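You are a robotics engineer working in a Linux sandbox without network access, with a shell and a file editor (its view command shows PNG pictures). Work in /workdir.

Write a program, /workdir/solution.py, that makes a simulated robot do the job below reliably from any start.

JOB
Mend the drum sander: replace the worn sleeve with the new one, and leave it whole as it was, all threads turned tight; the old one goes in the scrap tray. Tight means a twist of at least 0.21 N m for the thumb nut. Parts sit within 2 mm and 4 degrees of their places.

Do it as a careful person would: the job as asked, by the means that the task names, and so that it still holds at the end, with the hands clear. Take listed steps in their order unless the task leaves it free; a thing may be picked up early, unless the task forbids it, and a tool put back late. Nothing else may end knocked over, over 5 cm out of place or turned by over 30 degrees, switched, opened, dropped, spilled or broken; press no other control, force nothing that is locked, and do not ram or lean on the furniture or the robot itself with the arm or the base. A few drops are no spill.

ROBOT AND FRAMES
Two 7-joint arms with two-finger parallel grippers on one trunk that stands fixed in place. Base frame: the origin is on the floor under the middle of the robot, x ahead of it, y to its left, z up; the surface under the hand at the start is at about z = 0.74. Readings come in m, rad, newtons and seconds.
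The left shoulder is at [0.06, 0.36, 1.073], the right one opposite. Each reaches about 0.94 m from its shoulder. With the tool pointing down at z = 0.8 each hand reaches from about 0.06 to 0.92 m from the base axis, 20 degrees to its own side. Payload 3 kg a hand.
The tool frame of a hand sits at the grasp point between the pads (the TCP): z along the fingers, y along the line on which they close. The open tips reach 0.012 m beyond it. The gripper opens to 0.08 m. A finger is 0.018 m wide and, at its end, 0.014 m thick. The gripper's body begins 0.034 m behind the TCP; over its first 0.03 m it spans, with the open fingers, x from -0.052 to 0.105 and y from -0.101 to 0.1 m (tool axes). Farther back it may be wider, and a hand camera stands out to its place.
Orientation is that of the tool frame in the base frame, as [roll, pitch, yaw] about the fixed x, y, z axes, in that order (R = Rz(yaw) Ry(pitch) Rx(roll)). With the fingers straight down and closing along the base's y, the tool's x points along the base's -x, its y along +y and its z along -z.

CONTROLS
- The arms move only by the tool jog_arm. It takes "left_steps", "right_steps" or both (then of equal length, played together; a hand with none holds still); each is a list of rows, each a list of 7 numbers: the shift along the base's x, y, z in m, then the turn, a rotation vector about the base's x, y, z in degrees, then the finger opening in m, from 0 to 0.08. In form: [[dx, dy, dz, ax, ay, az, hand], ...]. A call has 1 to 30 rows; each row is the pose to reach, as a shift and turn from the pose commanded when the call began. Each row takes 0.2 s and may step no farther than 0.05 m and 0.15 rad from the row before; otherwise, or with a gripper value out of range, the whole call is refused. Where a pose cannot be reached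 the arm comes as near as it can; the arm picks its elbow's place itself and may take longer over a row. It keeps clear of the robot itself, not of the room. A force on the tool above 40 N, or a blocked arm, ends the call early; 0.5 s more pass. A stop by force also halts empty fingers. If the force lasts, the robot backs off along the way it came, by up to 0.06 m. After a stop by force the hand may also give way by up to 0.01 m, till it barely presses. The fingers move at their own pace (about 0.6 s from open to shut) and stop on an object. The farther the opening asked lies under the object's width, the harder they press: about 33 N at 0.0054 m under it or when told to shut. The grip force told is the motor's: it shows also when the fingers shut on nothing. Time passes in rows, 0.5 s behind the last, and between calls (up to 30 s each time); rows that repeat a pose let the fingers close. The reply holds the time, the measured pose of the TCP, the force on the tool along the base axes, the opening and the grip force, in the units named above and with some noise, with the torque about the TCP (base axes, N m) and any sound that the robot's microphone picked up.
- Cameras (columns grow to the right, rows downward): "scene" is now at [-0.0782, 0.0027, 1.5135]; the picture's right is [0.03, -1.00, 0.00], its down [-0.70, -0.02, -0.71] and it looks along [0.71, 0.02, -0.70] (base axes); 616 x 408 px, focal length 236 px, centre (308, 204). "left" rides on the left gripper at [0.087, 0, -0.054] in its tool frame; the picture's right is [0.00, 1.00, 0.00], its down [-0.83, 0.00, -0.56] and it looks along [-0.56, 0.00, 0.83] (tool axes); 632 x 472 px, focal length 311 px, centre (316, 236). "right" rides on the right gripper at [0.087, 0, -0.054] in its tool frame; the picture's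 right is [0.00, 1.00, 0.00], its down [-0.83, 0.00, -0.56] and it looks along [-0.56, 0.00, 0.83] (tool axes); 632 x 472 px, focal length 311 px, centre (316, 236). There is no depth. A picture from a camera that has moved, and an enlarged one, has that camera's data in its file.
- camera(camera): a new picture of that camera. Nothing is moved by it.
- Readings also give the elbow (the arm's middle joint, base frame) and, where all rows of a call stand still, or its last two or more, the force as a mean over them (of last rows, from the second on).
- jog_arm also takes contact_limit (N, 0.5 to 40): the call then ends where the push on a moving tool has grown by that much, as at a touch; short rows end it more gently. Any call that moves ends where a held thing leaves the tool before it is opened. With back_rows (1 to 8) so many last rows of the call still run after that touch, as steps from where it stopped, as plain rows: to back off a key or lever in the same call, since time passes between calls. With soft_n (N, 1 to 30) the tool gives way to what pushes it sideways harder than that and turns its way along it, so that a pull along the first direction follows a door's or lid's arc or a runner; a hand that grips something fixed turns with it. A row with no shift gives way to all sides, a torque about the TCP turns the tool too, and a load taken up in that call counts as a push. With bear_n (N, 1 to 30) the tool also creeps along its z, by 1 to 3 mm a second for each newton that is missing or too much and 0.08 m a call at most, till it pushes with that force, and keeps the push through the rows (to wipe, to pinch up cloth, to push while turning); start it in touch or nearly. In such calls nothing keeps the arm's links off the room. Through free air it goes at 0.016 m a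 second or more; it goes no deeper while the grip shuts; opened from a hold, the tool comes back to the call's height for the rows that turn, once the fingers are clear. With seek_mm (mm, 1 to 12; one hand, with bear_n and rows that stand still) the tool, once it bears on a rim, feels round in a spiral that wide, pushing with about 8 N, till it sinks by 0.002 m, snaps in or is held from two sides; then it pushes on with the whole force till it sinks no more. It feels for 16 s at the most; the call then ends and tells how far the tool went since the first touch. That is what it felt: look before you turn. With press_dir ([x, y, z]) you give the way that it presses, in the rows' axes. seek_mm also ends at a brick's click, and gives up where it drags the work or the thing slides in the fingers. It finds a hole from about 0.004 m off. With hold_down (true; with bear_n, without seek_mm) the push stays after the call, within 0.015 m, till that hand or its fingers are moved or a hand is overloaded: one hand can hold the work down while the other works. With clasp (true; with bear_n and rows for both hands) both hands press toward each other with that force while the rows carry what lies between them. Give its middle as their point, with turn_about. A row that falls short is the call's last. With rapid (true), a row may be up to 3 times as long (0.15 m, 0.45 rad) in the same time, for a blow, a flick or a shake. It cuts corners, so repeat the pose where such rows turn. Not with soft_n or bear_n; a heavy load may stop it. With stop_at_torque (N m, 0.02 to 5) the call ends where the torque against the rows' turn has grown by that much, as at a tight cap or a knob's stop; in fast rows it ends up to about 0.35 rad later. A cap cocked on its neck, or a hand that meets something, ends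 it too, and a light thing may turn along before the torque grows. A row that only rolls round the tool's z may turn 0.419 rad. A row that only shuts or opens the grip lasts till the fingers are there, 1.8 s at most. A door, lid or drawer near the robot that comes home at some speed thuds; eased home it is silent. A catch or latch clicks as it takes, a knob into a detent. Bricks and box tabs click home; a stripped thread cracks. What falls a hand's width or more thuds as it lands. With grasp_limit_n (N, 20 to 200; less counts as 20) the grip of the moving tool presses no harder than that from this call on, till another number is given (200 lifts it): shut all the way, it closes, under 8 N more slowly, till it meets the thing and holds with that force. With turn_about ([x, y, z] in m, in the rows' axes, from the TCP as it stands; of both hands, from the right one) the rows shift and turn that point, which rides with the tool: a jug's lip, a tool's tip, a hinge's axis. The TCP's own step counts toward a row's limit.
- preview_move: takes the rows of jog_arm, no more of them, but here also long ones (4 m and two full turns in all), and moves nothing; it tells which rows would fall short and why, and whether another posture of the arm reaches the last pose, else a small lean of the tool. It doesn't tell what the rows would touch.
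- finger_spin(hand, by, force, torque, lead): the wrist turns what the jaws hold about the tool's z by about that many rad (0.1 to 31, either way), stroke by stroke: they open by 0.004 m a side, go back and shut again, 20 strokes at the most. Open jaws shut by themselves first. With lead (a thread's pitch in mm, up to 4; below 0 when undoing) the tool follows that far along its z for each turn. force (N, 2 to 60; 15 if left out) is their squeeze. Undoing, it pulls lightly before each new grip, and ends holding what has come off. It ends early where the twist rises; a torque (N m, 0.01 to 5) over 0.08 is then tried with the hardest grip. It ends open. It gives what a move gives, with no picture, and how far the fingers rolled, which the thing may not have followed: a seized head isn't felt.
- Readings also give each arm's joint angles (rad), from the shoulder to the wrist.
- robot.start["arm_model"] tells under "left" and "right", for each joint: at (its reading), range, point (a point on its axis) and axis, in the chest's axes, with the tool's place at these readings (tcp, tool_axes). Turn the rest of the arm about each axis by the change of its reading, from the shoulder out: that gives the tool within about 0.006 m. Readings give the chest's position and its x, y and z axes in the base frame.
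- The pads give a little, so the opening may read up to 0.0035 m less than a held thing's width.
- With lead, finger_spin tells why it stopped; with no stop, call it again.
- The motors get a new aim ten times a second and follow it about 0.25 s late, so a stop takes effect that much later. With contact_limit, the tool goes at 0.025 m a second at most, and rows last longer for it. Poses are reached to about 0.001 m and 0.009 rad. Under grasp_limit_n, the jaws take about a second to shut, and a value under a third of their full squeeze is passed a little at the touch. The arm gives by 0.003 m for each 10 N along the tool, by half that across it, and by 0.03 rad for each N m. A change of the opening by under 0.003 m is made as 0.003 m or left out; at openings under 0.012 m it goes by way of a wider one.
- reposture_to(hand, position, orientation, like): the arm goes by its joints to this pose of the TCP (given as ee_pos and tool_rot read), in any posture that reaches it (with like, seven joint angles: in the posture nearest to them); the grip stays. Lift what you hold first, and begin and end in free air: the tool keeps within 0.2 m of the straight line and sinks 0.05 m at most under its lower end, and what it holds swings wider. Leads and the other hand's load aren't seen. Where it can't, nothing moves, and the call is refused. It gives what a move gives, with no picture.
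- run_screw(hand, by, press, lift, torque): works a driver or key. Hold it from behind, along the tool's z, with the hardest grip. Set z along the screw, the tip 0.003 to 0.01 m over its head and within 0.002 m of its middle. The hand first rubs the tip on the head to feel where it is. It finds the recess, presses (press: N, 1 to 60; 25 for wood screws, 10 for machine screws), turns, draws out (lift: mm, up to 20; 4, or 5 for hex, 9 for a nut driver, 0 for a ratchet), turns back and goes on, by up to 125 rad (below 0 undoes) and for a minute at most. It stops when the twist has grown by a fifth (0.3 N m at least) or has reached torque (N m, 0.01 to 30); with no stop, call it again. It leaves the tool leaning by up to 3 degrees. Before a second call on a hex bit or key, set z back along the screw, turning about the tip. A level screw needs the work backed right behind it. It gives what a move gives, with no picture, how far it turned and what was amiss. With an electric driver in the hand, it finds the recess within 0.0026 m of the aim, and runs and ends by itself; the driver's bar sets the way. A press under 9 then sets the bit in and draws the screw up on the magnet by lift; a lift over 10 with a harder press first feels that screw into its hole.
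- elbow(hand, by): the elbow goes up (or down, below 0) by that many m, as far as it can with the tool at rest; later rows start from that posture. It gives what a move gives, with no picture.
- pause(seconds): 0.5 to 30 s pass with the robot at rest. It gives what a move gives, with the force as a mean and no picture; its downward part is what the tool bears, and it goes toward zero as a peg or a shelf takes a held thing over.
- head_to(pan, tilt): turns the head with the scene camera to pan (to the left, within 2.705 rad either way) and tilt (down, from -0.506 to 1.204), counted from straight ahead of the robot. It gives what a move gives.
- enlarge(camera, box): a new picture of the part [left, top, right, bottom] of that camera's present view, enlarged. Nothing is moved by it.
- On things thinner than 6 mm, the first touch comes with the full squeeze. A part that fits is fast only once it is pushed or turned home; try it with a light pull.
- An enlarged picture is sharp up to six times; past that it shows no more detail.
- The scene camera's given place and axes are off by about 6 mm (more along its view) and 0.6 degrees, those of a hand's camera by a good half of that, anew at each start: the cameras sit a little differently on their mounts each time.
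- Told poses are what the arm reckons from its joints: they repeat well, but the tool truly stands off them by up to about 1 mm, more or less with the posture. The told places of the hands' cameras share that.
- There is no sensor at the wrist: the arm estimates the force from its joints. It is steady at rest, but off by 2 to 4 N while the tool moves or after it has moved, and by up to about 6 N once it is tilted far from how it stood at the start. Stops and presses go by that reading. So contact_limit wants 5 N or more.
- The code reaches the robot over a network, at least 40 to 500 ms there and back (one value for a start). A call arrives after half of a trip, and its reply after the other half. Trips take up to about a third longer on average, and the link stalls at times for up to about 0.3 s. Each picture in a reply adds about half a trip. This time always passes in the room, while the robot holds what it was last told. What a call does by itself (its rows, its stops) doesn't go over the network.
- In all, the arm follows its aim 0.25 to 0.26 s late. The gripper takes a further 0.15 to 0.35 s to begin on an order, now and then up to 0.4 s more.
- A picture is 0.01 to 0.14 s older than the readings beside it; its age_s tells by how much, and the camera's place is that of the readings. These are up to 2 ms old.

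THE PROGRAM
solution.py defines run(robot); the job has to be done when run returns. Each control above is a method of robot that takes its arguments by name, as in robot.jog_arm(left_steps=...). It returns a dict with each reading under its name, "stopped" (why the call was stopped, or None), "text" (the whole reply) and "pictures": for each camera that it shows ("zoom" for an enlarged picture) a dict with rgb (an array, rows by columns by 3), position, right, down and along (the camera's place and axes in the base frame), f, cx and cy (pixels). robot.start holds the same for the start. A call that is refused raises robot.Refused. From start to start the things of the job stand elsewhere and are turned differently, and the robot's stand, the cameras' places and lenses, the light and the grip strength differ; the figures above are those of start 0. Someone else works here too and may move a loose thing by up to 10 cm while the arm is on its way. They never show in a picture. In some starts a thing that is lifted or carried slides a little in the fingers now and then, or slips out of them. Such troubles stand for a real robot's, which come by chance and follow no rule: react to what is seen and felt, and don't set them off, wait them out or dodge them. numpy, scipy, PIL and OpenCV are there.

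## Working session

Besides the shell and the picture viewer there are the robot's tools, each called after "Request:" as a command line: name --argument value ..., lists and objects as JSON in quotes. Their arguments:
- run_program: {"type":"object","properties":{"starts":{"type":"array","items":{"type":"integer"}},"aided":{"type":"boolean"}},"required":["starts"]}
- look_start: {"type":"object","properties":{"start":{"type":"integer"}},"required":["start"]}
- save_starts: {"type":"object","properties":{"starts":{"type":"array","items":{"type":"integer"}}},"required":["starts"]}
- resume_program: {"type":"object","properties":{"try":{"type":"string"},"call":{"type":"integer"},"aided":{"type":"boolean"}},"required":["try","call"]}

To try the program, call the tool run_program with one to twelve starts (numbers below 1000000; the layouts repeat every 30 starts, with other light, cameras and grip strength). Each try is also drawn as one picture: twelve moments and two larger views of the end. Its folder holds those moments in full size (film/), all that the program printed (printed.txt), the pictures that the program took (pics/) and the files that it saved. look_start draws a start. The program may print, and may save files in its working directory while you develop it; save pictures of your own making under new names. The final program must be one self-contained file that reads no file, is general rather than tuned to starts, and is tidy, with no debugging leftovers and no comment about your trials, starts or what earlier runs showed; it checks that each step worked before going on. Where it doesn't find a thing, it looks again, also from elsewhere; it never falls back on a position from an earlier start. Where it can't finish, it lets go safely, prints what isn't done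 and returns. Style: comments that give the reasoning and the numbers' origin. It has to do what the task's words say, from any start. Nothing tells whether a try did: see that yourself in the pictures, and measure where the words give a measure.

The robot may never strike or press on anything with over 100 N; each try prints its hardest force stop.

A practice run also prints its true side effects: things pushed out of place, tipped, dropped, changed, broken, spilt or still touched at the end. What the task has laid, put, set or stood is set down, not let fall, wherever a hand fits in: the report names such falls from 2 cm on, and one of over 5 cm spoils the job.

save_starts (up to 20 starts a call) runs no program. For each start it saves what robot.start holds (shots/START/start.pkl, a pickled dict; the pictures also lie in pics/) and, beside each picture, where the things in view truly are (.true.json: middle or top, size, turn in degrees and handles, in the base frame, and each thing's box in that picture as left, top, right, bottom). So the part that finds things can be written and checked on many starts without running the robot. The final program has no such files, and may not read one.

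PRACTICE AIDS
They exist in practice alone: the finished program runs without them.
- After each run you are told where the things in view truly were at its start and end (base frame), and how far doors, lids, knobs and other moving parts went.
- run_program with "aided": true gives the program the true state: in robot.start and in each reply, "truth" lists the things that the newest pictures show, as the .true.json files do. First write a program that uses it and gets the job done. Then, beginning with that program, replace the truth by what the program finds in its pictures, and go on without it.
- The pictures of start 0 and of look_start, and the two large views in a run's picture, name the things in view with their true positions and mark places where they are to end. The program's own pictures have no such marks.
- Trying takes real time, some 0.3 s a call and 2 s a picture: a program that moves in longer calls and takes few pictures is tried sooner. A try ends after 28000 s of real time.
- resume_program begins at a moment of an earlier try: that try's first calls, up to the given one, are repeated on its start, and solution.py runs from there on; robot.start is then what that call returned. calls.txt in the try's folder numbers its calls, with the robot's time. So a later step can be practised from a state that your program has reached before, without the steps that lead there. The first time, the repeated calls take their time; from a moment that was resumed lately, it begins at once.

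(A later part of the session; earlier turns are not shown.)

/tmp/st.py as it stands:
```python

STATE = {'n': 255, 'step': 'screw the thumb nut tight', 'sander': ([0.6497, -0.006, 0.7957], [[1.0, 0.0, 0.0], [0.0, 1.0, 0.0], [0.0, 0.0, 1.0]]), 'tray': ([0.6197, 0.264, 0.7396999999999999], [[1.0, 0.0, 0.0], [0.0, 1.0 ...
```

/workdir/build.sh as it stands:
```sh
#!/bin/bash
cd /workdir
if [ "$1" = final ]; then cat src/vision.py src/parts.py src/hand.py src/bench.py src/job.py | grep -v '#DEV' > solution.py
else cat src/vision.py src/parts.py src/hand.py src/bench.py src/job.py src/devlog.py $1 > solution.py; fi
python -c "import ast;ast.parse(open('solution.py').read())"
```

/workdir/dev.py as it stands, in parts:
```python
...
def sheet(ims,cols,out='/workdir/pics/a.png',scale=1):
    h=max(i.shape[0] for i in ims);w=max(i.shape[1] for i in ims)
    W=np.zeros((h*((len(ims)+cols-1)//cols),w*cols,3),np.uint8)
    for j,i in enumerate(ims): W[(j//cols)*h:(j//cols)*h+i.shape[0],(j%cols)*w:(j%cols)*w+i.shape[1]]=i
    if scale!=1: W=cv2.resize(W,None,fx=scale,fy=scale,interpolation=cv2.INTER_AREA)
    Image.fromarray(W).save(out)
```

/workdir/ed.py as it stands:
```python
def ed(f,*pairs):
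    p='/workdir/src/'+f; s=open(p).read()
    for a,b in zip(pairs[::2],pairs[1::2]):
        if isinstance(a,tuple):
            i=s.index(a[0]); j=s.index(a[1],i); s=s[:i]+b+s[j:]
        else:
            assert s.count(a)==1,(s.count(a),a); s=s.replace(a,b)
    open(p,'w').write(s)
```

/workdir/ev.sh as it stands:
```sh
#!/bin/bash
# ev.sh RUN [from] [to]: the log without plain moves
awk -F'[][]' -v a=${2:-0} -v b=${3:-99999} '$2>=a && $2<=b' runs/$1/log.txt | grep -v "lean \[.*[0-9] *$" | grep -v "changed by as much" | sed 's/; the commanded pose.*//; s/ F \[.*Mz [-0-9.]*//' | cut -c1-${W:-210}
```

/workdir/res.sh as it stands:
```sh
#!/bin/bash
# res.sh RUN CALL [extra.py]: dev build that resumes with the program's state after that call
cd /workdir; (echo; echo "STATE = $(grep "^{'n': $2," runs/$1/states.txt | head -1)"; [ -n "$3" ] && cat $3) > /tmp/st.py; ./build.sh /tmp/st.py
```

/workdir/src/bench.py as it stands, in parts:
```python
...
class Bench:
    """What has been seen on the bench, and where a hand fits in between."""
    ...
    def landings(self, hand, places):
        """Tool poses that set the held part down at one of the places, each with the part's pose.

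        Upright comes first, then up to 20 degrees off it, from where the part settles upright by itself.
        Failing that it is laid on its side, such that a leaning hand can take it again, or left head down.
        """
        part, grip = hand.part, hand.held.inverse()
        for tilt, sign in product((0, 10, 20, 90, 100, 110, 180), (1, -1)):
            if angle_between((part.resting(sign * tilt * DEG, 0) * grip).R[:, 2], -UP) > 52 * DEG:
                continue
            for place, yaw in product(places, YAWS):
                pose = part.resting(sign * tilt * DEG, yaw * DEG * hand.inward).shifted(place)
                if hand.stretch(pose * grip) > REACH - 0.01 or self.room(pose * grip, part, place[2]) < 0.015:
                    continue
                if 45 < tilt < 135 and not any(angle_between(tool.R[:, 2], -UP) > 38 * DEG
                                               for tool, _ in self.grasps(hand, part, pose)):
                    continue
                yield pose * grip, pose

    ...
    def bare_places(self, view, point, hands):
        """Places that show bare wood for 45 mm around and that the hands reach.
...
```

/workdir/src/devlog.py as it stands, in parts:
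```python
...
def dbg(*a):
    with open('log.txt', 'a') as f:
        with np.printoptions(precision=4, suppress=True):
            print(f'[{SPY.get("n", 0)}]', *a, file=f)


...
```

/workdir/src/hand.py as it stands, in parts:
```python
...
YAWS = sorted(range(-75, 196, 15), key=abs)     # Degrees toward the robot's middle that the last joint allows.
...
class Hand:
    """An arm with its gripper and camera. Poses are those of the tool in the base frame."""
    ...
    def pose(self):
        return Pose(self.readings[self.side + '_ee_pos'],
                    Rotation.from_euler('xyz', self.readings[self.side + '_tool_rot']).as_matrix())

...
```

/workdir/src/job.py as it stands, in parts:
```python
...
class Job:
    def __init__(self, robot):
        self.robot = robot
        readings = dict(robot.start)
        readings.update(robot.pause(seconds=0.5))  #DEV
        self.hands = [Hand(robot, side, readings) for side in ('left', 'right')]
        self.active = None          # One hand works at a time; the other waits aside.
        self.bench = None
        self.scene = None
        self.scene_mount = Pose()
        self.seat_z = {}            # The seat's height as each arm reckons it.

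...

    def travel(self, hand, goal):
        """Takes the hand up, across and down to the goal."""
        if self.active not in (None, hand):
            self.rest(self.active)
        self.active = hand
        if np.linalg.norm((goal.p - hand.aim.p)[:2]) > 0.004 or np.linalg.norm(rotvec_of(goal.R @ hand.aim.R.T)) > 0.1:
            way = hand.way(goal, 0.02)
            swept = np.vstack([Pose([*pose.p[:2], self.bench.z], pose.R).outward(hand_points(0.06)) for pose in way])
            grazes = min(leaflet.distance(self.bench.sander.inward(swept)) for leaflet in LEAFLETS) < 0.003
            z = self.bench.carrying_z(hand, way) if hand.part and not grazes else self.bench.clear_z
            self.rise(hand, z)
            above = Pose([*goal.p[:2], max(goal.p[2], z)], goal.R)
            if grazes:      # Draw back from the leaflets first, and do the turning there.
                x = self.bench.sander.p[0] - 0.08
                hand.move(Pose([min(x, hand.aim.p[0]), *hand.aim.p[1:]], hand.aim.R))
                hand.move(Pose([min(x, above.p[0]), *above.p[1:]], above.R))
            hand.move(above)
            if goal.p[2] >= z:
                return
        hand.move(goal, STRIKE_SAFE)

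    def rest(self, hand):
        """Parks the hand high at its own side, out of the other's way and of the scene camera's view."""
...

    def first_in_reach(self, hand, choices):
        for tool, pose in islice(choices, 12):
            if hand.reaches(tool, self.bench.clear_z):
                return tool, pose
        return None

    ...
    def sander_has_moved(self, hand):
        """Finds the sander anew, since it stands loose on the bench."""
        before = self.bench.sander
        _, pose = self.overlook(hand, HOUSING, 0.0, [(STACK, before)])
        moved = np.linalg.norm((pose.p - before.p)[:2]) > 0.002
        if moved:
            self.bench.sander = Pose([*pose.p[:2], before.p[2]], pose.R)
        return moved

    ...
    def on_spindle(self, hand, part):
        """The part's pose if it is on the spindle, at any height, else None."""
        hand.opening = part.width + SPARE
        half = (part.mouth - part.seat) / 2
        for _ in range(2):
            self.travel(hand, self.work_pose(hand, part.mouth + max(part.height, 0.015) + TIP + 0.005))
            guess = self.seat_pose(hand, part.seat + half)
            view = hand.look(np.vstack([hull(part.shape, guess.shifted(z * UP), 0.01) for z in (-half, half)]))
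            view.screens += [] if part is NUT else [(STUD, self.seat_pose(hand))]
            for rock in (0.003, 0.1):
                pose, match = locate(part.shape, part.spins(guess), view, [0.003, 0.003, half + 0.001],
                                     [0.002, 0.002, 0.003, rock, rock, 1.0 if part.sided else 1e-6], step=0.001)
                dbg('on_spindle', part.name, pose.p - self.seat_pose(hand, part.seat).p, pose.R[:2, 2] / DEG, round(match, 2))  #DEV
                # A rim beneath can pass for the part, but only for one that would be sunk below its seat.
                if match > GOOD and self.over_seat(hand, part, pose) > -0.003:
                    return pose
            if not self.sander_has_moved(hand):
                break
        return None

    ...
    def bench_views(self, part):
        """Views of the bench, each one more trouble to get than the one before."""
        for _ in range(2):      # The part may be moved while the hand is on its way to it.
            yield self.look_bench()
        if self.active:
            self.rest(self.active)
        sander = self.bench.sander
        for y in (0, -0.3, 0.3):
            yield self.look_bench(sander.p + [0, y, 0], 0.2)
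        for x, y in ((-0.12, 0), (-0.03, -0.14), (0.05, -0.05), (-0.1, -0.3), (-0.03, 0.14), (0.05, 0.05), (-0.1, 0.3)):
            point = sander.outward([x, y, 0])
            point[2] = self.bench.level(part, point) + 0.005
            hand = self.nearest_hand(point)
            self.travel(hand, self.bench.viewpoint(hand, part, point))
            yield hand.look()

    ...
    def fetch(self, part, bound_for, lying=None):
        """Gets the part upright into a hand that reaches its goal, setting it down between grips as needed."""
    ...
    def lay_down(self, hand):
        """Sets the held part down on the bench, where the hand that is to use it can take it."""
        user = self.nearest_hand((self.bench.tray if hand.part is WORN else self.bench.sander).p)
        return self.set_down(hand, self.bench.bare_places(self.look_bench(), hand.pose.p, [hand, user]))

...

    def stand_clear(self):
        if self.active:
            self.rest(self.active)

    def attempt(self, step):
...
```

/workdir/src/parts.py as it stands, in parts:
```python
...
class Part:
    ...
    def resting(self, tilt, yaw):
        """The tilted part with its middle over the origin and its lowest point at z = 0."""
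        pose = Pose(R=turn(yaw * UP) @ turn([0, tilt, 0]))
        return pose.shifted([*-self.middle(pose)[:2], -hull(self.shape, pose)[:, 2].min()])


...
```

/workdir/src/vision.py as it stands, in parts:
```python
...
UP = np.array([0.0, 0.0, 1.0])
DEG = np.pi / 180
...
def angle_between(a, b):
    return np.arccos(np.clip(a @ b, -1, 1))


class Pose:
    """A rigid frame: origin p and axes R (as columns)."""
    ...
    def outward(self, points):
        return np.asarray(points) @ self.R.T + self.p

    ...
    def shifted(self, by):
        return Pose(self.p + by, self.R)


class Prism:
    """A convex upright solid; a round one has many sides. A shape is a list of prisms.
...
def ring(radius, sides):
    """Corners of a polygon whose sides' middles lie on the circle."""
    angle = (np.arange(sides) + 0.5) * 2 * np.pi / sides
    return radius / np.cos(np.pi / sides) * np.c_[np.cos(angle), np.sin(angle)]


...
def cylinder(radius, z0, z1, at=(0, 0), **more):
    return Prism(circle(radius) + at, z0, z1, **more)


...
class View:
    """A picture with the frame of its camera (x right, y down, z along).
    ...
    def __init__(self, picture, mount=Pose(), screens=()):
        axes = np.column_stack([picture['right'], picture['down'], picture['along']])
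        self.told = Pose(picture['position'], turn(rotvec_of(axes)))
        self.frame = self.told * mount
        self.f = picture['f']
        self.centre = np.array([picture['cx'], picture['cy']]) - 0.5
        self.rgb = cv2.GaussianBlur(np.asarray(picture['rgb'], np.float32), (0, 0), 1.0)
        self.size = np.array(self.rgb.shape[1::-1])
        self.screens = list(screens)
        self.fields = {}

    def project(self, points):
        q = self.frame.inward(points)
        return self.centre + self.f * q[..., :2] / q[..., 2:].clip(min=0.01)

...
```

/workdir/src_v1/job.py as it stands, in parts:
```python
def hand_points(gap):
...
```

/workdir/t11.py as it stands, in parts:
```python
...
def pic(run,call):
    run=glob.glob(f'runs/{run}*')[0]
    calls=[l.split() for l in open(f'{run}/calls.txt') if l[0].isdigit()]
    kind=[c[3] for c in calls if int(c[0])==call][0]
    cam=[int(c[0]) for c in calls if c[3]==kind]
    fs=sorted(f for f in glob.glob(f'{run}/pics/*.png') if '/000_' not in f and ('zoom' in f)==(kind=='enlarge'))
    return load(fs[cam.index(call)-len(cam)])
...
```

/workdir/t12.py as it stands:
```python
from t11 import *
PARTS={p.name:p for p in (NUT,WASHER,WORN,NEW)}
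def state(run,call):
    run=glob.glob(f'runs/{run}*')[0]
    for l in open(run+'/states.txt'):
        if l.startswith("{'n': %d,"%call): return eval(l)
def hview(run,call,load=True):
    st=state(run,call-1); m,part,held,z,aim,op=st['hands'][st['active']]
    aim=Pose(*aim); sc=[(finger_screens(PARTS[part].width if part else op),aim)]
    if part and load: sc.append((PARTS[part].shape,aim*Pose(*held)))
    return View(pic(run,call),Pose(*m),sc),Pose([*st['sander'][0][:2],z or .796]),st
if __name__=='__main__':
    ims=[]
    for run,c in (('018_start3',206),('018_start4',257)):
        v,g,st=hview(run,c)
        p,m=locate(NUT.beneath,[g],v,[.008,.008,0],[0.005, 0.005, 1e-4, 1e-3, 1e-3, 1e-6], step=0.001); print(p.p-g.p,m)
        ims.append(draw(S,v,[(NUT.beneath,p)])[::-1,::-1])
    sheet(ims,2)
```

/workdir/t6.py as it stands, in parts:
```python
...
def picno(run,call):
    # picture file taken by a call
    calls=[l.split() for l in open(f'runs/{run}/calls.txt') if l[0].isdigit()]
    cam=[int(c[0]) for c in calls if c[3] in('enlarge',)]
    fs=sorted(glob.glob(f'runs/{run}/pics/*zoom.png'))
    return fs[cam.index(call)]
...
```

Request:
resume_program --try "runs/017_start0" --call 255 --aided true

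```text
start 0: the program ran to its end; ended at 1033 s after 108 calls; force stops 0; side effects: none; picture: runs/019_start0/film.png
truly, at the start (base frame, m): new sleeve middle [0.597, -0.259, 0.775], turned 171.0 degrees; clamp washer middle [0.65, -0.005, 0.868], turned -90.0 degrees; thumb nut middle [0.65, -0.005, 0.881], turned -90.0 degrees; worn sleeve middle [0.65, -0.005, 0.831], turned -90.0 degrees; scrap tray top [0.62, 0.265, 0.744], turned -90.0 degrees; mailer leaflet middle [0.833, -0.395, 0.873], turned 90.0 degrees; scrap tray middle [0.62, 0.265, 0.755], turned -90.0 degrees; sander leaflet middle [0.84, 0.393, 0.873], turned -92.0 degrees
truly, at the end (base frame, m): new sleeve middle [0.648, -0.006, 0.831], turned -144.0 degrees; clamp washer middle [0.648, -0.006, 0.868], turned -89.0 degrees; thumb nut middle [0.649, -0.006, 0.881], turned -2.0 degrees; worn sleeve middle [0.62, 0.265, 0.779], turned -44.0 degrees; scrap tray top [0.62, 0.265, 0.744], turned -90.0 degrees; scrap tray middle [0.62, 0.265, 0.755], turned -90.0 degrees
truly, parts that move: white mailer tuck flap turns from 90 (shut) to 0 (open) degrees: -0 at the start, -0 to -0 on the way, -0 at the end; white mailer lid turns from 90 (shut) to 0 (open) degrees: -0 at the start, -0 to -0 on the way, -0 at the end; white mailer left lid wing turns from 90 (shut) to 0 (open) degrees: 0 at the start, 0 to 0 on the way, 0 at the end; white mailer right lid wing turns from 90 (shut) to 0 (open) degrees: 0 at the start, 0 to 0 on the way, 0 at the end; white mailer back wall turns from 90 (shut) to 0 (open) degrees: -0 at the start, -0 to -0 on the way, -0 at the end; white mailer left back ear turns from 90 (shut) to 0 (open) degrees: 0 at the start, 0 to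 0 on the way, 0 at the end; white mailer right back ear turns from 90 (shut) to 0 (open) degrees: 0 at the start, 0 to 0 on the way, 0 at the end
Trouble: stopped in row 28 (right hand): the held thing left the tool; the commanded pose is now the measured one
Done: the new sleeve is on, the thumb nut is tight, and the worn sleeve is in the scrap tray.
```

```bash
cd /workdir && sed 's/; the commanded pose.*//; s/ F \[.*Mz [-0-9.]*//' runs/019_start0/log.txt | cut -c1-190 | head -120
```

```text
[259] STEP screw the thumb nut tight
[260] 681 r move<travel<on_spindle [0.6493, -0.0059, 0.9671] lean [0. 0.] yaw 45 gap 0.0456 0.0 
[261] 683 r move<travel<on_spindle [0.649, -0.0066, 0.9241] lean [0.  0.1] yaw 45 gap 0.0456 0.1 
[262] on_spindle thumb nut [-0.0009  0.0019  0.0118] [ 0.0003 -0.0005] 0.17
[262] on_spindle thumb nut [-0.0008  0.002   0.0117] [-0.4587 -0.1163] 0.16
[263] 685 r move<rise<travel [0.6491, -0.0058, 0.9667] lean [0.  0.1] yaw 45 gap 0.0456 0.0 
[264] 688 r move<travel<overlook [0.5889, -0.0062, 0.9809] lean [ 0.3 -0. ] yaw -0 gap 0.0456 0.0 
[265] overlook [ 0.6489 -0.0078  0.7957] [-0.0004 -0.0003  0.0121] 0.61
[266] search thumb nut [([0.46, -0.015, 0.75], 180, 0.89), ([0.453, -0.015, 0.75], 0, 0.87), ([0.456, -0.015, 0.75], 0, 0.85)] truth [0.456, -0.028, 0.75] tilt 180 err [ 3.8 12.7 -0.3]
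[267] 694 r move<travel<look_closer [0.4589, -0.0154, 0.9666] lean [ 0.4 -0. ] yaw -0 gap 0.0456 0.1 
[268] search thumb nut [([0.456, -0.029, 0.75], 180, 0.94), ([0.455, -0.029, 0.75], 0, 0.54), ([0.461, -0.031, 0.753], 46, 0.34)] truth [0.456, -0.028, 0.75] tilt 180 err [ 0.  -1.2 -0.1]
[270] 703 r move<travel<pick_up [0.4546, -0.0275, 0.9666] lean [-38.9 -22.5] yaw 120 gap 0.0456 0.0 
[271] 708 r move<travel<pick_up [0.4546, -0.0279, 0.7895] lean [-38.9 -22.5] yaw 120 gap 0.0456 0.0 
[272] pick_up thumb nut [ 0.0002 -0.0002  0.0006] 0.83 truth [0.456, -0.028, 0.75] tilt 180 err [ 0.2 -1.4  0.4]
[273] 709 r move<pick_up<fetch [0.4544, -0.0275, 0.7818] lean [-39.1 -22.6] yaw 120 gap 0.0456 0.1 
[274] 711 r feel<grip<pick_up [0.4547, -0.0274, 0.757] lean [-39.1 -22.6] yaw 120 gap 0.0456 0.1 
[275] 712 r settle<grip<pick_up [0.4546, -0.0272, 0.7563] lean [-39.1 -22.6] yaw 120 gap 0.0456 0.0 
[276] 714 r settle<grip<pick_up [0.4555, -0.0284, 0.7548] lean [-39.1 -22.6] yaw 120 gap 0.0456 0.1 
[277] 715 r settle<grip<pick_up [0.4555, -0.0274, 0.7548] lean [-39.1 -22.6] yaw 120 gap 0.0456 0.0 
[278] 717 r shut<grip<pick_up [0.4555, -0.0274, 0.7548] lean [-39.1 -22.6] yaw 120 gap 0.0312 33.2 
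[279] 718 r move<pick_up<fetch [0.4553, -0.0279, 0.7798] lean [-38.9 -22.5] yaw 120 gap 0.0312 33.6 
[280] see_load thumb nut [ 0.0056 -0.0004 -0.0028] [-40.4665   0.217 ] 0.79 truth [0.456, -0.028, 0.775] tilt 180 err [ 0.6 -1.4  0.8]
[283] 721 r move<rise<travel [0.4553, -0.0274, 0.8023] lean [-39.  -22.6] yaw 120 gap 0.0312 32.9 
[284] 727 r move<travel<set_down [0.5961, -0.2402, 0.803] lean [ -0.1 -24.8] yaw -0 gap 0.0 23.8 ['stopped in row 28 (right hand): the held thing left the tool
[284] TROUBLE stopped in row 28 (right hand): the held thing left the tool
[285] 728 r let_go<attempt<run [0.596, -0.2402, 0.8029] lean [ -0.2 -24.8] yaw -0 gap 0.0 23.3 
[286] 730 r release<let_go<attempt [0.596, -0.2402, 0.8029] lean [ -0.1 -24.8] yaw -0 gap 0.0461 0.1 
[287] 732 r move<rise<let_go [0.5962, -0.2404, 0.967] lean [ -0.2 -24.8] yaw -0 gap 0.0461 0.1 
[288] 736 r move<travel<on_spindle [0.6492, -0.0057, 0.9669] lean [-0.1  0. ] yaw 45 gap 0.0461 0.0 
[289] 738 r move<travel<on_spindle [0.6499, -0.0059, 0.9236] lean [-0.1  0. ] yaw 45 gap 0.0461 0.1 
[290] on_spindle thumb nut [ 0.0027 -0.0029  0.0149] [ 0.0003 -0.0014] 0.15
[290] on_spindle thumb nut [-0.0001  0.0028  0.0109] [0.4714 0.2534] 0.16
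[291] 740 r move<rise<travel [0.6495, -0.0053, 0.9666] lean [-0.1 -0.1] yaw 45 gap 0.0461 0.0 
[292] 742 r move<travel<overlook [0.5898, -0.0057, 0.9809] lean [0.2 0. ] yaw 0 gap 0.0461 0.0 
[293] overlook [ 0.6484 -0.0093  0.7957] [-0.0008  0.0011  0.0136] 0.64
[294] 745 r move<travel<on_spindle [0.6488, -0.01, 0.9663] lean [-0.1  0. ] yaw 45 gap 0.0461 0.0 
[295] 748 r move<travel<on_spindle [0.6486, -0.0094, 0.9235] lean [-0.1  0. ] yaw 45 gap 0.0461 0.0 
[296] on_spindle thumb nut [-0.0021 -0.0034  0.0024] [ 0.0001 -0.0012] 0.12
[296] on_spindle thumb nut [-0.003  -0.0012 -0.0014] [1.0146 1.5301] 0.15
[297] 749 r move<rise<travel [0.6484, -0.0092, 0.967] lean [-0.1  0. ] yaw 45 gap 0.0461 0.0 
[298] 752 r move<travel<overlook [0.5886, -0.0089, 0.9807] lean [-0.  -0.2] yaw 0 gap 0.0461 0.1 
[299] overlook [ 0.6486 -0.0062  0.7957] [ 0.0016 -0.      0.0081] 0.7
[300] search thumb nut [([0.562, -0.22, 0.75], 0, 0.95), ([0.562, -0.22, 0.756], 88, 0.83), ([0.567, -0.222, 0.75], 180, 0.78)] truth [0.56, -0.235, 0.75] tilt 0 err [ 2.  14.5 -0.3]
[301] 758 r move<travel<look_closer [0.562, -0.2206, 0.9668] lean [ 0.1 -0.2] yaw 0 gap 0.0461 0.1 
[302] search thumb nut [([0.559, -0.236, 0.75], 0, 0.95), ([0.565, -0.237, 0.754], 39, 0.61), ([0.561, -0.237, 0.75], 180, 0.37)] truth [0.56, -0.235, 0.75] tilt 0 err [-0.6 -1.4 -0.1]
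[304] 762 r move<travel<pick_up [0.5597, -0.2364, 0.9666] lean [ 0.1 -0.2] yaw 0 gap 0.0461 0.1 
[305] 767 r move<travel<pick_up [0.5598, -0.2364, 0.7898] lean [-0.1 -0. ] yaw 0 gap 0.0461 0.0 
[306] pick_up thumb nut [-0.0001 -0.0005  0.0004] 0.96 truth [0.56, -0.235, 0.75] tilt 0 err [-0.7 -1.9  0.2]
[307] 769 r move<pick_up<fetch [0.5598, -0.2367, 0.7821] lean [-0.1 -0. ] yaw 0 gap 0.0461 0.0 
[308] 771 r feel<grip<pick_up [0.5595, -0.2368, 0.7577] lean [-0.1 -0. ] yaw 0 gap 0.0461 0.1 
[309] 772 r settle<grip<pick_up [0.5594, -0.2366, 0.7564] lean [-0.1 -0. ] yaw 0 gap 0.0461 0.0 
[310] 773 r settle<grip<pick_up [0.5594, -0.2366, 0.7564] lean [-0.1 -0. ] yaw 0 gap 0.0461 0.1 
[311] 774 r settle<grip<pick_up [0.5595, -0.2367, 0.7559] lean [-0.1 -0. ] yaw 0 gap 0.0461 0.1 
[312] 776 r shut<grip<pick_up [0.5596, -0.2369, 0.7558] lean [-0.1 -0. ] yaw 0 gap 0.031 33.0 
[313] 777 r move<pick_up<fetch [0.5589, -0.2377, 0.7811] lean [-0.1  0. ] yaw -0 gap 0.031 33.1 
[314] see_load thumb nut [0.0002 0.     0.0154] [ 0.0665 -0.208 ] 0.94 truth [0.56, -0.236, 0.775] tilt 0 err [-1.3 -1.7  0.7]
[315] 780 r move<rise<travel [0.5588, -0.2375, 0.9271] lean [ 0. -0.] yaw -0 gap 0.031 32.7 
[316] 783 r move<travel<find_spindle [0.6494, -0.0061, 0.9325] lean [0. 0.] yaw 45 gap 0.0302 33.0 
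[317] spindle [ 0.648  -0.0073  0.7957] [-0.0006 -0.0012  0.    ] 0.83
[317]   stud [-0.0005 -0.0012  0.    ] 0.69
[318] see_load thumb nut [0.0003 0.0001 0.0155] [-0.0336 -0.1274] 0.94 truth [0.65, -0.005, 0.927] tilt 0 err [-0.9 -1.3  0. ]
[319] 786 r move<slide_on<put_on [0.6489, -0.0072, 0.9323] lean [0. 0.] yaw 45 gap 0.0302 32.7 
[320] 788 r feel<slide_on<put_on [0.649, -0.0067, 0.9048] lean [0. 0.] yaw 45 gap 0.0302 33.3 
[321] 789 r settle<slide_on<put_on [0.6483, -0.0073, 0.9059] lean [0. 0.] yaw 45 gap 0.0302 32.9 
[322] 790 r settle<slide_on<put_on [0.6483, -0.0074, 0.9047] lean [0. 0.] yaw 45 gap 0.0302 33.1 
[323] 791 r settle<slide_on<put_on [0.6483, -0.0074, 0.9048] lean [0. 0.] yaw 45 gap 0.0302 33.1 
[324] 794 r feel<lower<slide_on [0.6481, -0.0073, 0.8937] lean [0. 0.] yaw 45 gap 0.03 33.4 ["stopped in row 11 (right hand): the force on the tool changed by as much as was asked
[324] inserted thumb nut [-0.0003 -0.0001 -0.0005]
[325] 796 r release<slide_on<put_on [0.6481, -0.0073, 0.8937] lean [0. 0.] yaw 45 gap 0.0461 0.1 
[326] 798 r move<slide_on<put_on [0.6484, -0.007, 0.9282] lean [0. 0.] yaw 45 gap 0.0461 0.1 
[327] 799 r move<travel<on_spindle [0.6486, -0.0071, 0.9236] lean [-0. -0.] yaw 45 gap 0.0461 0.1 
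[328] on_spindle thumb nut [0.0001 0.0001 0.0073] [0.0001 0.    ] 0.95
[329] 801 r move<screw_on_nut<attempt [0.6487, -0.0073, 0.8939] lean [-0. -0.] yaw 45 gap 0.0461 0.0 
[330] 868 r spin<screw_on_nut<attempt [0.6489, -0.008, 0.8958] lean [-0.   0.1] yaw -97 gap 0.0473 0.0 ['fingers rolled: 18.151', 'strokes: 7']
[331] 874 r move<look_at_nut<screw_on_nut [0.6484, -0.0079, 0.923] lean [ 0.1 -0. ] yaw 45 gap 0.0473 0.1 
[332] 875 r move<travel<on_spindle [0.6484, -0.0079, 0.9231] lean [ 0.1 -0. ] yaw 45 gap 0.0473 0.1 
[333] on_spindle thumb nut [ 0.0005 -0.0001  0.0044] [-0.0045 -0.0068] 0.93
[334] 877 r move<screw_on_nut<attempt [0.6485, -0.0078, 0.8905] lean [0.1 0.1] yaw 45 gap 0.0473 0.0 
[335] 878 r settle<screw_on_nut<attempt [0.6485, -0.0078, 0.8907] lean [ 0.1 -0. ] yaw 45 gap 0.0473 0.1 
[336] 879 r settle<screw_on_nut<attempt [0.6483, -0.007, 0.8908] lean [ 0.1 -0. ] yaw 45 gap 0.0473 0.1 
[337] 880 r settle<screw_on_nut<attempt [0.6494, -0.0069, 0.8919] lean [ 0.1 -0. ] yaw 45 gap 0.0473 0.1 
[338] 949 r spin<screw_on_nut<attempt [0.6488, -0.0068, 0.8929] lean [ 0.3 -1. ] yaw -96 gap 0.0473 0.1 ['fingers rolled: 18.151', 'strokes: 7']
[339] 955 r move<look_at_nut<screw_on_nut [0.6483, -0.0077, 0.9233] lean [-0. -0.] yaw 45 gap 0.0473 0.0 
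[340] 956 r move<travel<on_spindle [0.6482, -0.0076, 0.9234] lean [-0. -0.] yaw 45 gap 0.0473 0.0 
[341] on_spindle thumb nut [ 0.0003 -0.0002  0.001 ] [0.0008 0.0027] 0.88
[342] 958 r move<screw_on_nut<attempt [0.648, -0.0079, 0.8871] lean [-0.1  0.1] yaw 45 gap 0.0473 0.1 
[343] 959 r settle<screw_on_nut<attempt [0.6481, -0.0079, 0.8874] lean [-0. -0.] yaw 45 gap 0.0473 0.0 
[344] 960 r settle<screw_on_nut<attempt [0.6491, -0.0076, 0.8876] lean [-0. -0.] yaw 45 gap 0.0473 0.0 
[345] 962 r settle<screw_on_nut<attempt [0.6491, -0.0075, 0.8877] lean [-0. -0.] yaw 45 gap 0.0473 0.1 
[346] 979 r spin<screw_on_nut<attempt [0.6491, -0.0072, 0.8879] lean [-0.1 -0.2] yaw -74 gap 0.047 0.1 ['fingers rolled: 1.728', 'strokes: 3', 'stopped: it turns too hard, or the strokes sli
[347] 984 r move<look_at_nut<screw_on_nut [0.6477, -0.0073, 0.9245] lean [-0.1 -0.1] yaw 45 gap 0.047 0.0 
[348] 985 r move<travel<on_spindle [0.6478, -0.0075, 0.9236] lean [-0.1 -0.1] yaw 45 gap 0.047 0.0 
[349] on_spindle thumb nut [ 0.0005 -0.0001  0.0005] [0.0022 0.0052] 0.89
[350] 987 r move<screw_on_nut<attempt [0.6484, -0.0079, 0.8868] lean [-0.1 -0. ] yaw 45 gap 0.047 0.0 
[351] 988 r settle<screw_on_nut<attempt [0.6486, -0.0074, 0.887] lean [-0.1 -0. ] yaw 45 gap 0.047 0.1 
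[352] 1002 r spin<screw_on_nut<attempt [0.6482, -0.0074, 0.8875] lean [0. 0.] yaw 26 gap 0.0482 0.1 ['fingers rolled: 0.297', 'strokes: 2', 'stopped: the twist at the wrist rose to the torqu
[353] 1004 r move<look_at_nut<screw_on_nut [0.6483, -0.007, 0.9234] lean [ 0.  -0.1] yaw 45 gap 0.0454 0.0 
[354] 1005 r move<travel<on_spindle [0.6484, -0.0073, 0.9232] lean [ 0.  -0.1] yaw 45 gap 0.0454 0.1 
[355] on_spindle thumb nut [ 0.0004 -0.0001  0.0006] [-0.0091 -0.0005] 0.86
[356] 1008 r move<screw_on_nut<attempt [0.6483, -0.0077, 0.8868] lean [-0.1 -0.1] yaw 45 gap 0.0454 0.0 
[357] 1009 r settle<screw_on_nut<attempt [0.6484, -0.0077, 0.887] lean [ 0.  -0.1] yaw 45 gap 0.0454 0.0 
[358] 1023 r spin<screw_on_nut<attempt [0.6482, -0.0075, 0.8871] lean [ 0.  -0.1] yaw 21 gap 0.0482 0.0 ['fingers rolled: 0.367', 'strokes: 2', 'stopped: the twist at the wrist rose to the t
[359] 1025 r move<look_at_nut<screw_on_nut [0.6481, -0.0073, 0.924] lean [ 0.1 -0.1] yaw 45 gap 0.0454 0.0 
[360] 1026 r move<travel<on_spindle [0.648, -0.0074, 0.9237] lean [ 0.1 -0.1] yaw 45 gap 0.0454 0.0 
[361] on_spindle thumb nut [ 0.0004 -0.0001  0.0006] [-0.0024  0.0011] 0.9
[361] STEP take the hands clear
[362] 1028 r move<rise<travel [0.6477, -0.0073, 0.9667] lean [ 0.1 -0.1] yaw 45 gap 0.0454 0.0 
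[363] 1032 r move<travel<rest [0.4497, -0.4196, 1.0803] lean [-0.1 -0.1] yaw -0 gap 0.0454 0.0 
```

```bash
cd /workdir && python - <<'E'
from ed import ed
ed('job.py',
'''        """Finds the sander anew, since it stands loose on the bench."""''',
'''        """Finds the sander anew, since it stands loose on the bench. From above that is good to 3 mm."""''',
"(pose.p - before.p)[:2]) > 0.002","(pose.p - before.p)[:2]) > 0.005",
"view, [0.003, 0.003, half + 0.001],","view, [0.005, 0.005, half + 0.001],")
E
cat > x_inv.py <<'E'
def prelude(job, steps):
    global NUT
    import dataclasses
    real = NUT
    shape = [Prism(ring(0.0152,10),0,0.014,bore=.0042), cylinder(0.009,0.014,0.02,bore=.0042)]
    NUT = dataclasses.replace(real, shape=shape, gripped=shape, waist=0.007, rests=(0,180,90,135))
    job.bench.loose.pop(real)
    hand = job.fetch(NUT, job.bench.sander.p); job.lay_down(hand)
    job.bench.loose.pop(NUT); NUT = real
    dbg('INVERTED')
    return steps
E
grep STEP runs/018_start5/log.txt; ./res.sh 018_start5 $(grep "STEP screw" runs/018_start5/log.txt | tr -dc 0-9) x_inv.py
```

```text
[3] STEP find the sander
[41] STEP take off the thumb nut
[77] STEP take off the washer
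[98] STEP put the worn sleeve in the scrap tray
[123] STEP put on the new sleeve
[149] STEP put on the washer
[175] STEP screw the thumb nut tight
[270] STEP take the hands clear
```

Request:
resume_program --try "runs/018_start5" --call 175 --aided true

```text
start 5: the program crashed; ended at 796 s after 166 calls; force stops 0; side effects: none; picture: runs/020_start5/film.png
truly, at the start (base frame, m): new sleeve middle [0.514, -0.158, 0.775], turned -62.0 degrees; clamp washer middle [0.65, 0.045, 0.868], turned -90.0 degrees; thumb nut middle [0.65, 0.045, 0.881], turned -90.0 degrees; worn sleeve middle [0.65, 0.045, 0.831], turned -90.0 degrees; scrap tray top [0.62, 0.315, 0.744], turned -90.0 degrees; mailer leaflet middle [0.833, -0.345, 0.873], turned 90.0 degrees; scrap tray middle [0.62, 0.315, 0.755], turned -90.0 degrees; drum sander middle [0.677, 0.045, 0.813], turned -90.0 degrees
truly, at the end (base frame, m): new sleeve middle [0.649, 0.045, 0.831], turned -101.0 degrees; clamp washer middle [0.65, 0.046, 0.868], turned -90.0 degrees; thumb nut middle [0.549, -0.24, 0.755], turned 136.0 degrees; mailer leaflet middle [0.833, -0.345, 0.873], turned 90.0 degrees; drum sander middle [0.676, 0.045, 0.813], turned -90.0 degrees
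truly, parts that move: white mailer tuck flap turns from 90 (shut) to 0 (open) degrees: -0 at the start, -0 to -0 on the way, -0 at the end; white mailer lid turns from 90 (shut) to 0 (open) degrees: -0 at the start, -0 to -0 on the way, -0 at the end; white mailer left lid wing turns from 90 (shut) to 0 (open) degrees: 0 at the start, 0 to 0 on the way, 0 at the end; white mailer right lid wing turns from 90 (shut) to 0 (open) degrees: 0 at the start, 0 to 0 on the way, 0 at the end; white mailer back wall turns from 90 (shut) to 0 (open) degrees: -0 at the start, -0 to -0 on the way, -0 at the end; white mailer left back ear turns from 90 (shut) to 0 (open) degrees: 0 at the start, 0 to 0 on the way, 0 at the end; white mailer right back ear turns from 90 (shut) to 0 (open) degrees: 0 at the start, 0 to 0 on the way, 0 at the end
Traceback (most recent call last):
  File "solution.py", line 1403, in run
    steps = resumed(job, steps)  #DEV
  File "solution.py", line 1486, in resumed
    return prelude(job, steps)
  File "solution.py", line 1501, in prelude
    hand = job.fetch(NUT, job.bench.sander.p); job.lay_down(hand)
  File "solution.py", line 1160, in fetch
    raise Trouble(f'the {part.name} does not come upright into the fingers')
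<run_path>.Trouble: the thumb nut does not come upright into the fingers
```

```bash
cd /workdir && ./ev.sh 020_start5 | grep -v "on_spindle thumb"
```

```text
[180] search thumb nut [([0.482, 0.045, 0.75], 180, 0.95), ([0.485, 0.045, 0.753], 138, 0.91), ([0.834, 0.48, 0.753], 132, 0.82)] truth [0.485, 0.045, 0.75] tilt 0 err [-3.4  0.1  0.1]
[183] search thumb nut [([0.485, 0.044, 0.75], 180, 0.98), ([0.491, 0.043, 0.753], 139, 0.54), ([0.48, 0.047, 0.754], 138, 0.39)] truth [0.485, 0.045, 0.75] tilt 0 err [-0.  -0.6  0.2]
[188] pick_up thumb nut [-0.0001 -0.0002  0.0001] 0.89 truth [0.485, 0.045, 0.75] tilt 0 err [-0.1 -0.8  0.3]
[194] see_load thumb nut [ 0.0051  0.0004 -0.0017] [-40.2496   0.2949] 0.8 truth [0.486, 0.044, 0.776] tilt 0 err [-0.3  0.  -0.2]
[201] see_load thumb nut [ 0.0045  0.     -0.0014] [-40.2012   0.2674] 0.75 truth [0.599, -0.195, 0.78] tilt 70 err [-0.2 -0.6  0.4]
[207] search thumb nut [([0.593, -0.194, 0.755], 90, 0.95), ([0.597, -0.184, 0.754], 135, 0.33), ([0.597, -0.195, 0.754], 133, 0.31)] truth [0.593, -0.193, 0.755] tilt 90 err [ 0.2 -0.8  0.1]
[208] preview [ 0.5923 -0.1938  0.7572] 3 right hand would fall short: row 1, 2, 3 (row 1: the arm would meet the other arm; short by 0.015 m and 0.035 rad; no clear posture reaches the last pose from here)
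[209] preview [ 0.5921 -0.1938  0.7574] 3 right hand would fall short: row 2, 3 (row 2: the arm would meet the other arm; short by 0.161 m and 0.384 rad; no clear posture reaches the last pose from here)
[210] preview [ 0.5917 -0.1938  0.7577] 3 right hand would fall short: row 2, 3 (row 2: the arm would meet the other arm; short by 0.163 m and 0.297 rad; no clear posture reaches the last pose from here)
[211] preview [ 0.5923 -0.1938  0.7632] 3 right hand would fall short: row 1, 2, 3 (row 1: the arm would meet the other arm; short by 0.015 m and 0.035 rad; no clear posture reaches the last pose from here)
[212] preview [ 0.5912 -0.1938  0.7579] 3 right hand would fall short: row 2, 3 (row 2: the arm would meet the other arm; short by 0.141 m and 0.175 rad; no clear posture reaches the last pose from here)
[213] preview [ 0.5921 -0.1938  0.7634] 3 right hand would fall short: row 2, 3 (row 2: the arm would meet the other arm; short by 0.161 m and 0.384 rad; no clear posture reaches the last pose from here)
[214] preview [ 0.5907 -0.1938  0.758 ] 3 right hand would fall short: row 2, 3 (row 2: the arm would meet the other arm; short by 0.133 m and 0.07 rad; no clear posture reaches the last pose from here; it does
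[215] preview [ 0.5917 -0.1938  0.7637] 3 right hand would fall short: row 2, 3 (row 2: the arm would meet the other arm; short by 0.163 m and 0.297 rad; no clear posture reaches the last pose from here)
[216] preview [ 0.5907 -0.1938  0.758 ] 9 right hand would fall short: row 5, 6, 7, 8, 9 (row 5: the arm would meet the other arm; short by 0.029 m and 0.314 rad; no clear posture reaches the last pose from her
[217] preview [ 0.5912 -0.1938  0.7579] 10 right hand would fall short: row 6, 7, 8, 9, 10 (row 6: the arm would meet the other arm; short by 0.028 m and 0.297 rad; no clear posture reaches the last pose from h
[218] preview [ 0.5902 -0.1938  0.7581] 3 right hand would fall short: row 2, 3 (row 2: the arm would meet the other arm; short by 0.101 m and 0.0 rad; no clear posture reaches the last pose from here; it does 
[219] preview [ 0.5912 -0.1938  0.7639] 3 right hand would fall short: row 2, 3 (row 2: the arm would meet the other arm; short by 0.141 m and 0.175 rad; no clear posture reaches the last pose from here)
[223] pick_up thumb nut [-0.0002  0.0001 -0.0001] 0.94 truth [0.593, -0.193, 0.755] tilt 90 err [-0.  -0.7 -0. ]
[230] see_load thumb nut [ 0.007  -0.0001  0.0041] [-56.4032  -0.0628] 0.96 truth [0.593, -0.193, 0.78] tilt 90 err [-0.3 -0.3 -0. ]
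[236] see_load thumb nut [0.0069 0.0002 0.0044] [-56.4404  -0.0788] 0.95 truth [0.554, -0.145, 0.78] tilt 90 err [-0.5  0.6 -0.3]
[242] search thumb nut [([0.554, -0.145, 0.755], 87, 0.77), ([0.543, -0.142, 0.756], 88, 0.62), ([0.563, -0.147, 0.756], 87, 0.6)] truth [0.554, -0.145, 0.755] tilt 90 err [-0.   0.1 -0.5]
[243] preview [ 0.5536 -0.1463  0.757 ] 6 right hand would fall short: row 3, 4, 5, 6 (row 3: the arm would meet the other arm; short by 0.02 m and 0.087 rad; no clear posture reaches the last pose from here; i
[244] preview [ 0.5535 -0.1468  0.7572] 5 right hand would fall short: row 3, 4, 5 (row 3: the arm would meet the other arm; short by 0.073 m and 0.332 rad; no clear posture reaches the last pose from here)
[245] preview [ 0.5534 -0.1473  0.7573] 5 right hand would fall short: row 3, 4, 5 (row 3: the arm would meet the other arm; short by 0.056 m and 0.244 rad; no clear posture reaches the last pose from here)
[246] preview [ 0.5536 -0.1463  0.763 ] 6 right hand would fall short: row 3, 4, 5, 6 (row 3: the arm would meet the other arm; short by 0.02 m and 0.087 rad; no clear posture reaches the last pose from here; i
[247] preview [ 0.5537 -0.1459  0.7627] 6 right hand would fall short: row 3, 4, 5, 6 (row 3: the arm would meet the other arm; short by 0.054 m and 0.244 rad; another posture of the arm reaches the last pose)
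[248] preview [ 0.5532 -0.1478  0.7574] 5 right hand would fall short: row 3, 4, 5 (row 3: the arm would meet the other arm; short by 0.019 m and 0.087 rad; no clear posture reaches the last pose from here; it 
[249] preview [ 0.5535 -0.1468  0.7632] 5 right hand would fall short: row 3, 4, 5 (row 3: the arm would meet the other arm; short by 0.073 m and 0.332 rad; no clear posture reaches the last pose from here)
[250] preview [ 0.5534 -0.1473  0.7633] 5 right hand would fall short: row 3, 4, 5 (row 3: the arm would meet the other arm; short by 0.056 m and 0.244 rad; no clear posture reaches the last pose from here)
[251] preview [ 0.5532 -0.1478  0.7634] 5 right hand would fall short: row 3, 4, 5 (row 3: the arm would meet the other arm; short by 0.019 m and 0.087 rad; no clear posture reaches the last pose from here; it 
[255] pick_up thumb nut [-0.0002 -0.0006  0.0008] 0.93 truth [0.554, -0.145, 0.755] tilt 90 err [-0.1 -0.5 -0.1]
[261] see_load thumb nut [0.0065 0.0001 0.0065] [-49.6802  -0.78  ] 0.95 truth [0.553, -0.145, 0.779] tilt 90 err [-0.  -0.4  0.7]
[266] see_load thumb nut [ 0.0065 -0.      0.0067] [-49.6116  -0.6035] 0.97 truth [0.574, -0.21, 0.78] tilt 90 err [0.  0.2 0.4]
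[272] search thumb nut [([0.574, -0.21, 0.755], 90, 0.96), ([0.572, -0.212, 0.754], 134, 0.37), ([0.563, -0.213, 0.754], 134, 0.29)] truth [0.574, -0.21, 0.755] tilt 90 err [-0.3  0.1 -0. ]
[273] preview [ 0.573  -0.2107  0.7573] 5 right hand would fall short: row 2, 3, 4, 5 (row 2: the arm would meet the other arm; short by 0.018 m and 0.07 rad; no clear posture reaches the last pose from here)
[274] preview [ 0.5731 -0.2105  0.7571] 5 right hand would fall short: row 2, 3, 4, 5 (row 2: the arm would meet the other arm; short by 0.036 m and 0.14 rad; no clear posture reaches the last pose from here)
[275] preview [ 0.5727 -0.211   0.7576] 5 right hand would fall short: row 2, 3, 4, 5 (row 2: the arm would meet the other arm; short by 0.014 m and 0.052 rad; no clear posture reaches the last pose from here)
[276] preview [ 0.5724 -0.2113  0.7578] 4 right hand would fall short: row 2, 3, 4 (row 2: the arm would meet the other arm; short by 0.094 m and 0.314 rad; no clear posture reaches the last pose from here)
[277] preview [ 0.5731 -0.2105  0.7631] 5 right hand would fall short: row 2, 3, 4, 5 (row 2: the arm would meet the other arm; short by 0.036 m and 0.14 rad; no clear posture reaches the last pose from here)
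[278] preview [ 0.573  -0.2107  0.7633] 5 right hand would fall short: row 2, 3, 4, 5 (row 2: the arm would meet the other arm; short by 0.018 m and 0.07 rad; no clear posture reaches the last pose from here)
[279] preview [ 0.572  -0.2117  0.7579] 4 right hand would fall short: row 2, 3, 4 (row 2: the arm would meet the other arm; short by 0.076 m and 0.227 rad; no clear posture reaches the last pose from here)
[280] preview [ 0.5727 -0.211   0.7636] 5 right hand would fall short: row 2, 3, 4, 5 (row 2: the arm would meet the other arm; short by 0.014 m and 0.052 rad; no clear posture reaches the last pose from here)
[281] preview [ 0.5717 -0.2121  0.758 ] 3 right hand would fall short: row 1, 2, 3 (row 1: the arm would meet the other arm; short by 0.036 m and 0.105 rad; no clear posture reaches the last pose from here; it 
[282] preview [ 0.5724 -0.2113  0.7638] 4 right hand would fall short: row 2, 3, 4 (row 2: the arm would meet the other arm; short by 0.094 m and 0.314 rad; no clear posture reaches the last pose from here)
[283] preview [ 0.572  -0.2117  0.7639] 4 right hand would fall short: row 2, 3, 4 (row 2: the arm would meet the other arm; short by 0.076 m and 0.227 rad; no clear posture reaches the last pose from here)
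[284] preview [ 0.5717 -0.2121  0.764 ] 3 right hand would fall short: row 1, 2, 3 (row 1: the arm would meet the other arm; short by 0.036 m and 0.105 rad; no clear posture reaches the last pose from here; it 
[288] pick_up thumb nut [0.0001 0.0003 0.    ] 0.96 truth [0.574, -0.21, 0.755] tilt 90 err [-0.1  0.4  0. ]
[295] see_load thumb nut [ 0.0055 -0.0002  0.0072] [-44.0771   0.2963] 0.96 truth [0.574, -0.21, 0.78] tilt 90 err [-0.1 -0.1 -0.1]
[300] see_load thumb nut [0.0053 0.0001 0.0073] [-44.0703   0.2593] 0.96 truth [0.539, -0.175, 0.78] tilt 90 err [-0.6 -0.2  0.4]
[306] search thumb nut [([0.539, -0.176, 0.755], 90, 0.97), ([0.53, -0.178, 0.755], 91, 0.36), ([0.526, -0.169, 0.755], 91, 0.27)] truth [0.539, -0.176, 0.755] tilt 90 err [ 0.1 -0.2  0.1]
[307] preview [ 0.5386 -0.1771  0.7574] 6 right hand would fall short: row 3, 4, 5, 6 (row 3: the arm would meet the other arm; short by 0.034 m and 0.157 rad; no clear posture reaches the last pose from here)
[308] preview [ 0.5387 -0.1769  0.7572] 6 right hand would fall short: row 3, 4, 5, 6 (row 3: the arm would meet the other arm; short by 0.044 m and 0.209 rad; no clear posture reaches the last pose from here)
[309] preview [ 0.5383 -0.1775  0.7577] 5 right hand would fall short: row 3, 4, 5 (row 3: the arm would meet the other arm; short by 0.091 m and 0.367 rad; no clear posture reaches the last pose from here)
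[310] preview [ 0.5381 -0.1779  0.7579] 5 right hand would fall short: row 3, 4, 5 (row 3: the arm would meet the other arm; short by 0.066 m and 0.244 rad; no clear posture reaches the last pose from here)
[311] preview [ 0.5386 -0.1771  0.7634] 6 right hand would fall short: row 3, 4, 5, 6 (row 3: the arm would meet the other arm; short by 0.034 m and 0.157 rad; no clear posture reaches the last pose from here)
[312] preview [ 0.5387 -0.1769  0.7632] 6 right hand would fall short: row 3, 4, 5, 6 (row 3: the arm would meet the other arm; short by 0.044 m and 0.209 rad; no clear posture reaches the last pose from here; 
[313] preview [ 0.5378 -0.1783  0.758 ] 4 right hand would fall short: row 2, 3, 4 (row 2: the arm would meet the other arm; short by 0.036 m and 0.14 rad; no clear posture reaches the last pose from here)
[314] preview [ 0.5383 -0.1775  0.7637] 5 right hand would fall short: row 3, 4, 5 (row 3: the arm would meet the other arm; short by 0.091 m and 0.367 rad; no clear posture reaches the last pose from here)
[315] preview [ 0.5376 -0.1788  0.7581] 4 right hand would fall short: row 3, 4 (row 3: the arm would meet the other arm; short by 0.104 m and 0.384 rad; no clear posture reaches the last pose from here; it doe
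[316] preview [ 0.5381 -0.1779  0.7639] 5 right hand would fall short: row 3, 4, 5 (row 3: the arm would meet the other arm; short by 0.066 m and 0.244 rad; no clear posture reaches the last pose from here)
[317] preview [ 0.5378 -0.1783  0.764 ] 4 right hand would fall short: row 2, 3, 4 (row 2: the arm would meet the other arm; short by 0.036 m and 0.14 rad; no clear posture reaches the last pose from here)
[318] preview [ 0.5376 -0.1788  0.7641] 4 right hand would fall short: row 3, 4 (row 3: the arm would meet the other arm; short by 0.104 m and 0.384 rad; no clear posture reaches the last pose from here; it doe
[322] pick_up thumb nut [ 0.     -0.0001 -0.    ] 0.94 truth [0.539, -0.176, 0.755] tilt 90 err [ 0.2 -0.3  0.1]
[330] see_load thumb nut [ 0.0051 -0.      0.0068] [-43.8663  -0.3773] 0.92 truth [0.54, -0.176, 0.78] tilt 90 err [-0.3  0.   0.5]
[335] see_load thumb nut [0.0051 0.0002 0.0069] [-43.9073  -0.3684] 0.94 truth [0.549, -0.24, 0.78] tilt 90 err [-0.1  0.5  0.7]
[341] search thumb nut [([0.549, -0.241, 0.755], 90, 0.96), ([0.546, -0.244, 0.75], 180, 0.34), ([0.546, -0.242, 0.75], 0, 0.27)] truth [0.549, -0.24, 0.755] tilt 90 err [-0.3 -0.7 -0. ]
```

```bash
cd /workdir && python - <<'E'
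from ed import ed
ed('job.py',
'''    def travel(self, hand, goal):
        """Takes the hand up, across and down to the goal."""
        if self.active not in (None, hand):
            self.rest(self.active)
        self.active = hand
''','''    def make_way_for(self, hand):
        if self.active not in (None, hand):
            self.rest(self.active)
        self.active = hand

    def travel(self, hand, goal):
        """Takes the hand up, across and down to the goal."""
        self.make_way_for(hand)
''',
'''    def first_in_reach(self, hand, choices):
''','''    def first_in_reach(self, hand, choices):
        self.make_way_for(hand)
''',
'''        if self.active:
            self.rest(self.active)
        sander = self.bench.sander
''','''        self.stand_clear()
        sander = self.bench.sander
''',
'''    def stand_clear(self):
        if self.active:
            self.rest(self.active)
''','''    def stand_clear(self):
        self.make_way_for(None)
''')
ed('bench.py',
("            if angle_between((part.resting(sign","                if hand.stretch(pose * grip)"),
'''            tool = part.resting(sign * tilt * DEG, 0) * grip
            hover = max(0, -tool.outward(hand_points(part.width))[:, 2].min())    # The fingertips may arrive first.
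            if angle_between(tool.R[:, 2], -UP) > 52 * DEG or hover > 0.008:
                continue
            for place, yaw in product(places, YAWS):
                pose = part.resting(sign * tilt * DEG, yaw * DEG * hand.inward).shifted(place + hover * UP)
''')
E
./build.sh; cat > t14.py <<'E'
from t12 import *
class H:
    def __init__(s,side): s.inward=1 if side=='right' else -1; s.shoulder=np.array([0.06,-0.36*s.inward,1.073])
    stretch=Hand.stretch
def bench_of(st):
    P=lambda p:p and Pose(*p)
    b=Bench(P(st['sander'])); b.tray=P(st['tray']); b.loose={PARTS[k]:P(v) for k,v in st['loose'].items()}; return b
def scene_calls(run):
    return [int(l.split()[0]) for l in open(f'runs/{run}/calls.txt') if l[0].isdigit() and 'enlarge' in l and 'scene' in l]
if __name__=='__main__':
  ims=[]
  for run in sys.argv[1:]:
    cs=[c for c in range(42,100) if (st:=state(run,c-1)) and st['active'] and st['hands'][st['active']][1] in('thumb nut','clamp washer')]
    calls={int(l.split()[0]):l.split()[3] for l in open(f'runs/{run}/calls.txt') if l[0].isdigit()}
    for c in cs:
        if calls[c]!='enlarge': continue
        p=pic(run,c)
        if p['position'][0]>0.1: continue
        st=state(run,c-1); b=bench_of(st); v=View(p,Pose(*st['scene_mount']))
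        pl=b.bare_places(v,b.sander.p,[H(st['active'])]); im=v.rgb.astype(np.uint8).copy()
        for i,q in enumerate(v.project(np.array(pl))): cv2.putText(im,str(i),(int(q[0])-4,int(q[1])+4),0,0.35,(0,255,0) if i>2 else (255,255,255))
        ims.append(im)
  sheet(ims,2)
E
python t14.py 018_start5 018_start2 018_start4
```

```text
(no output)
```

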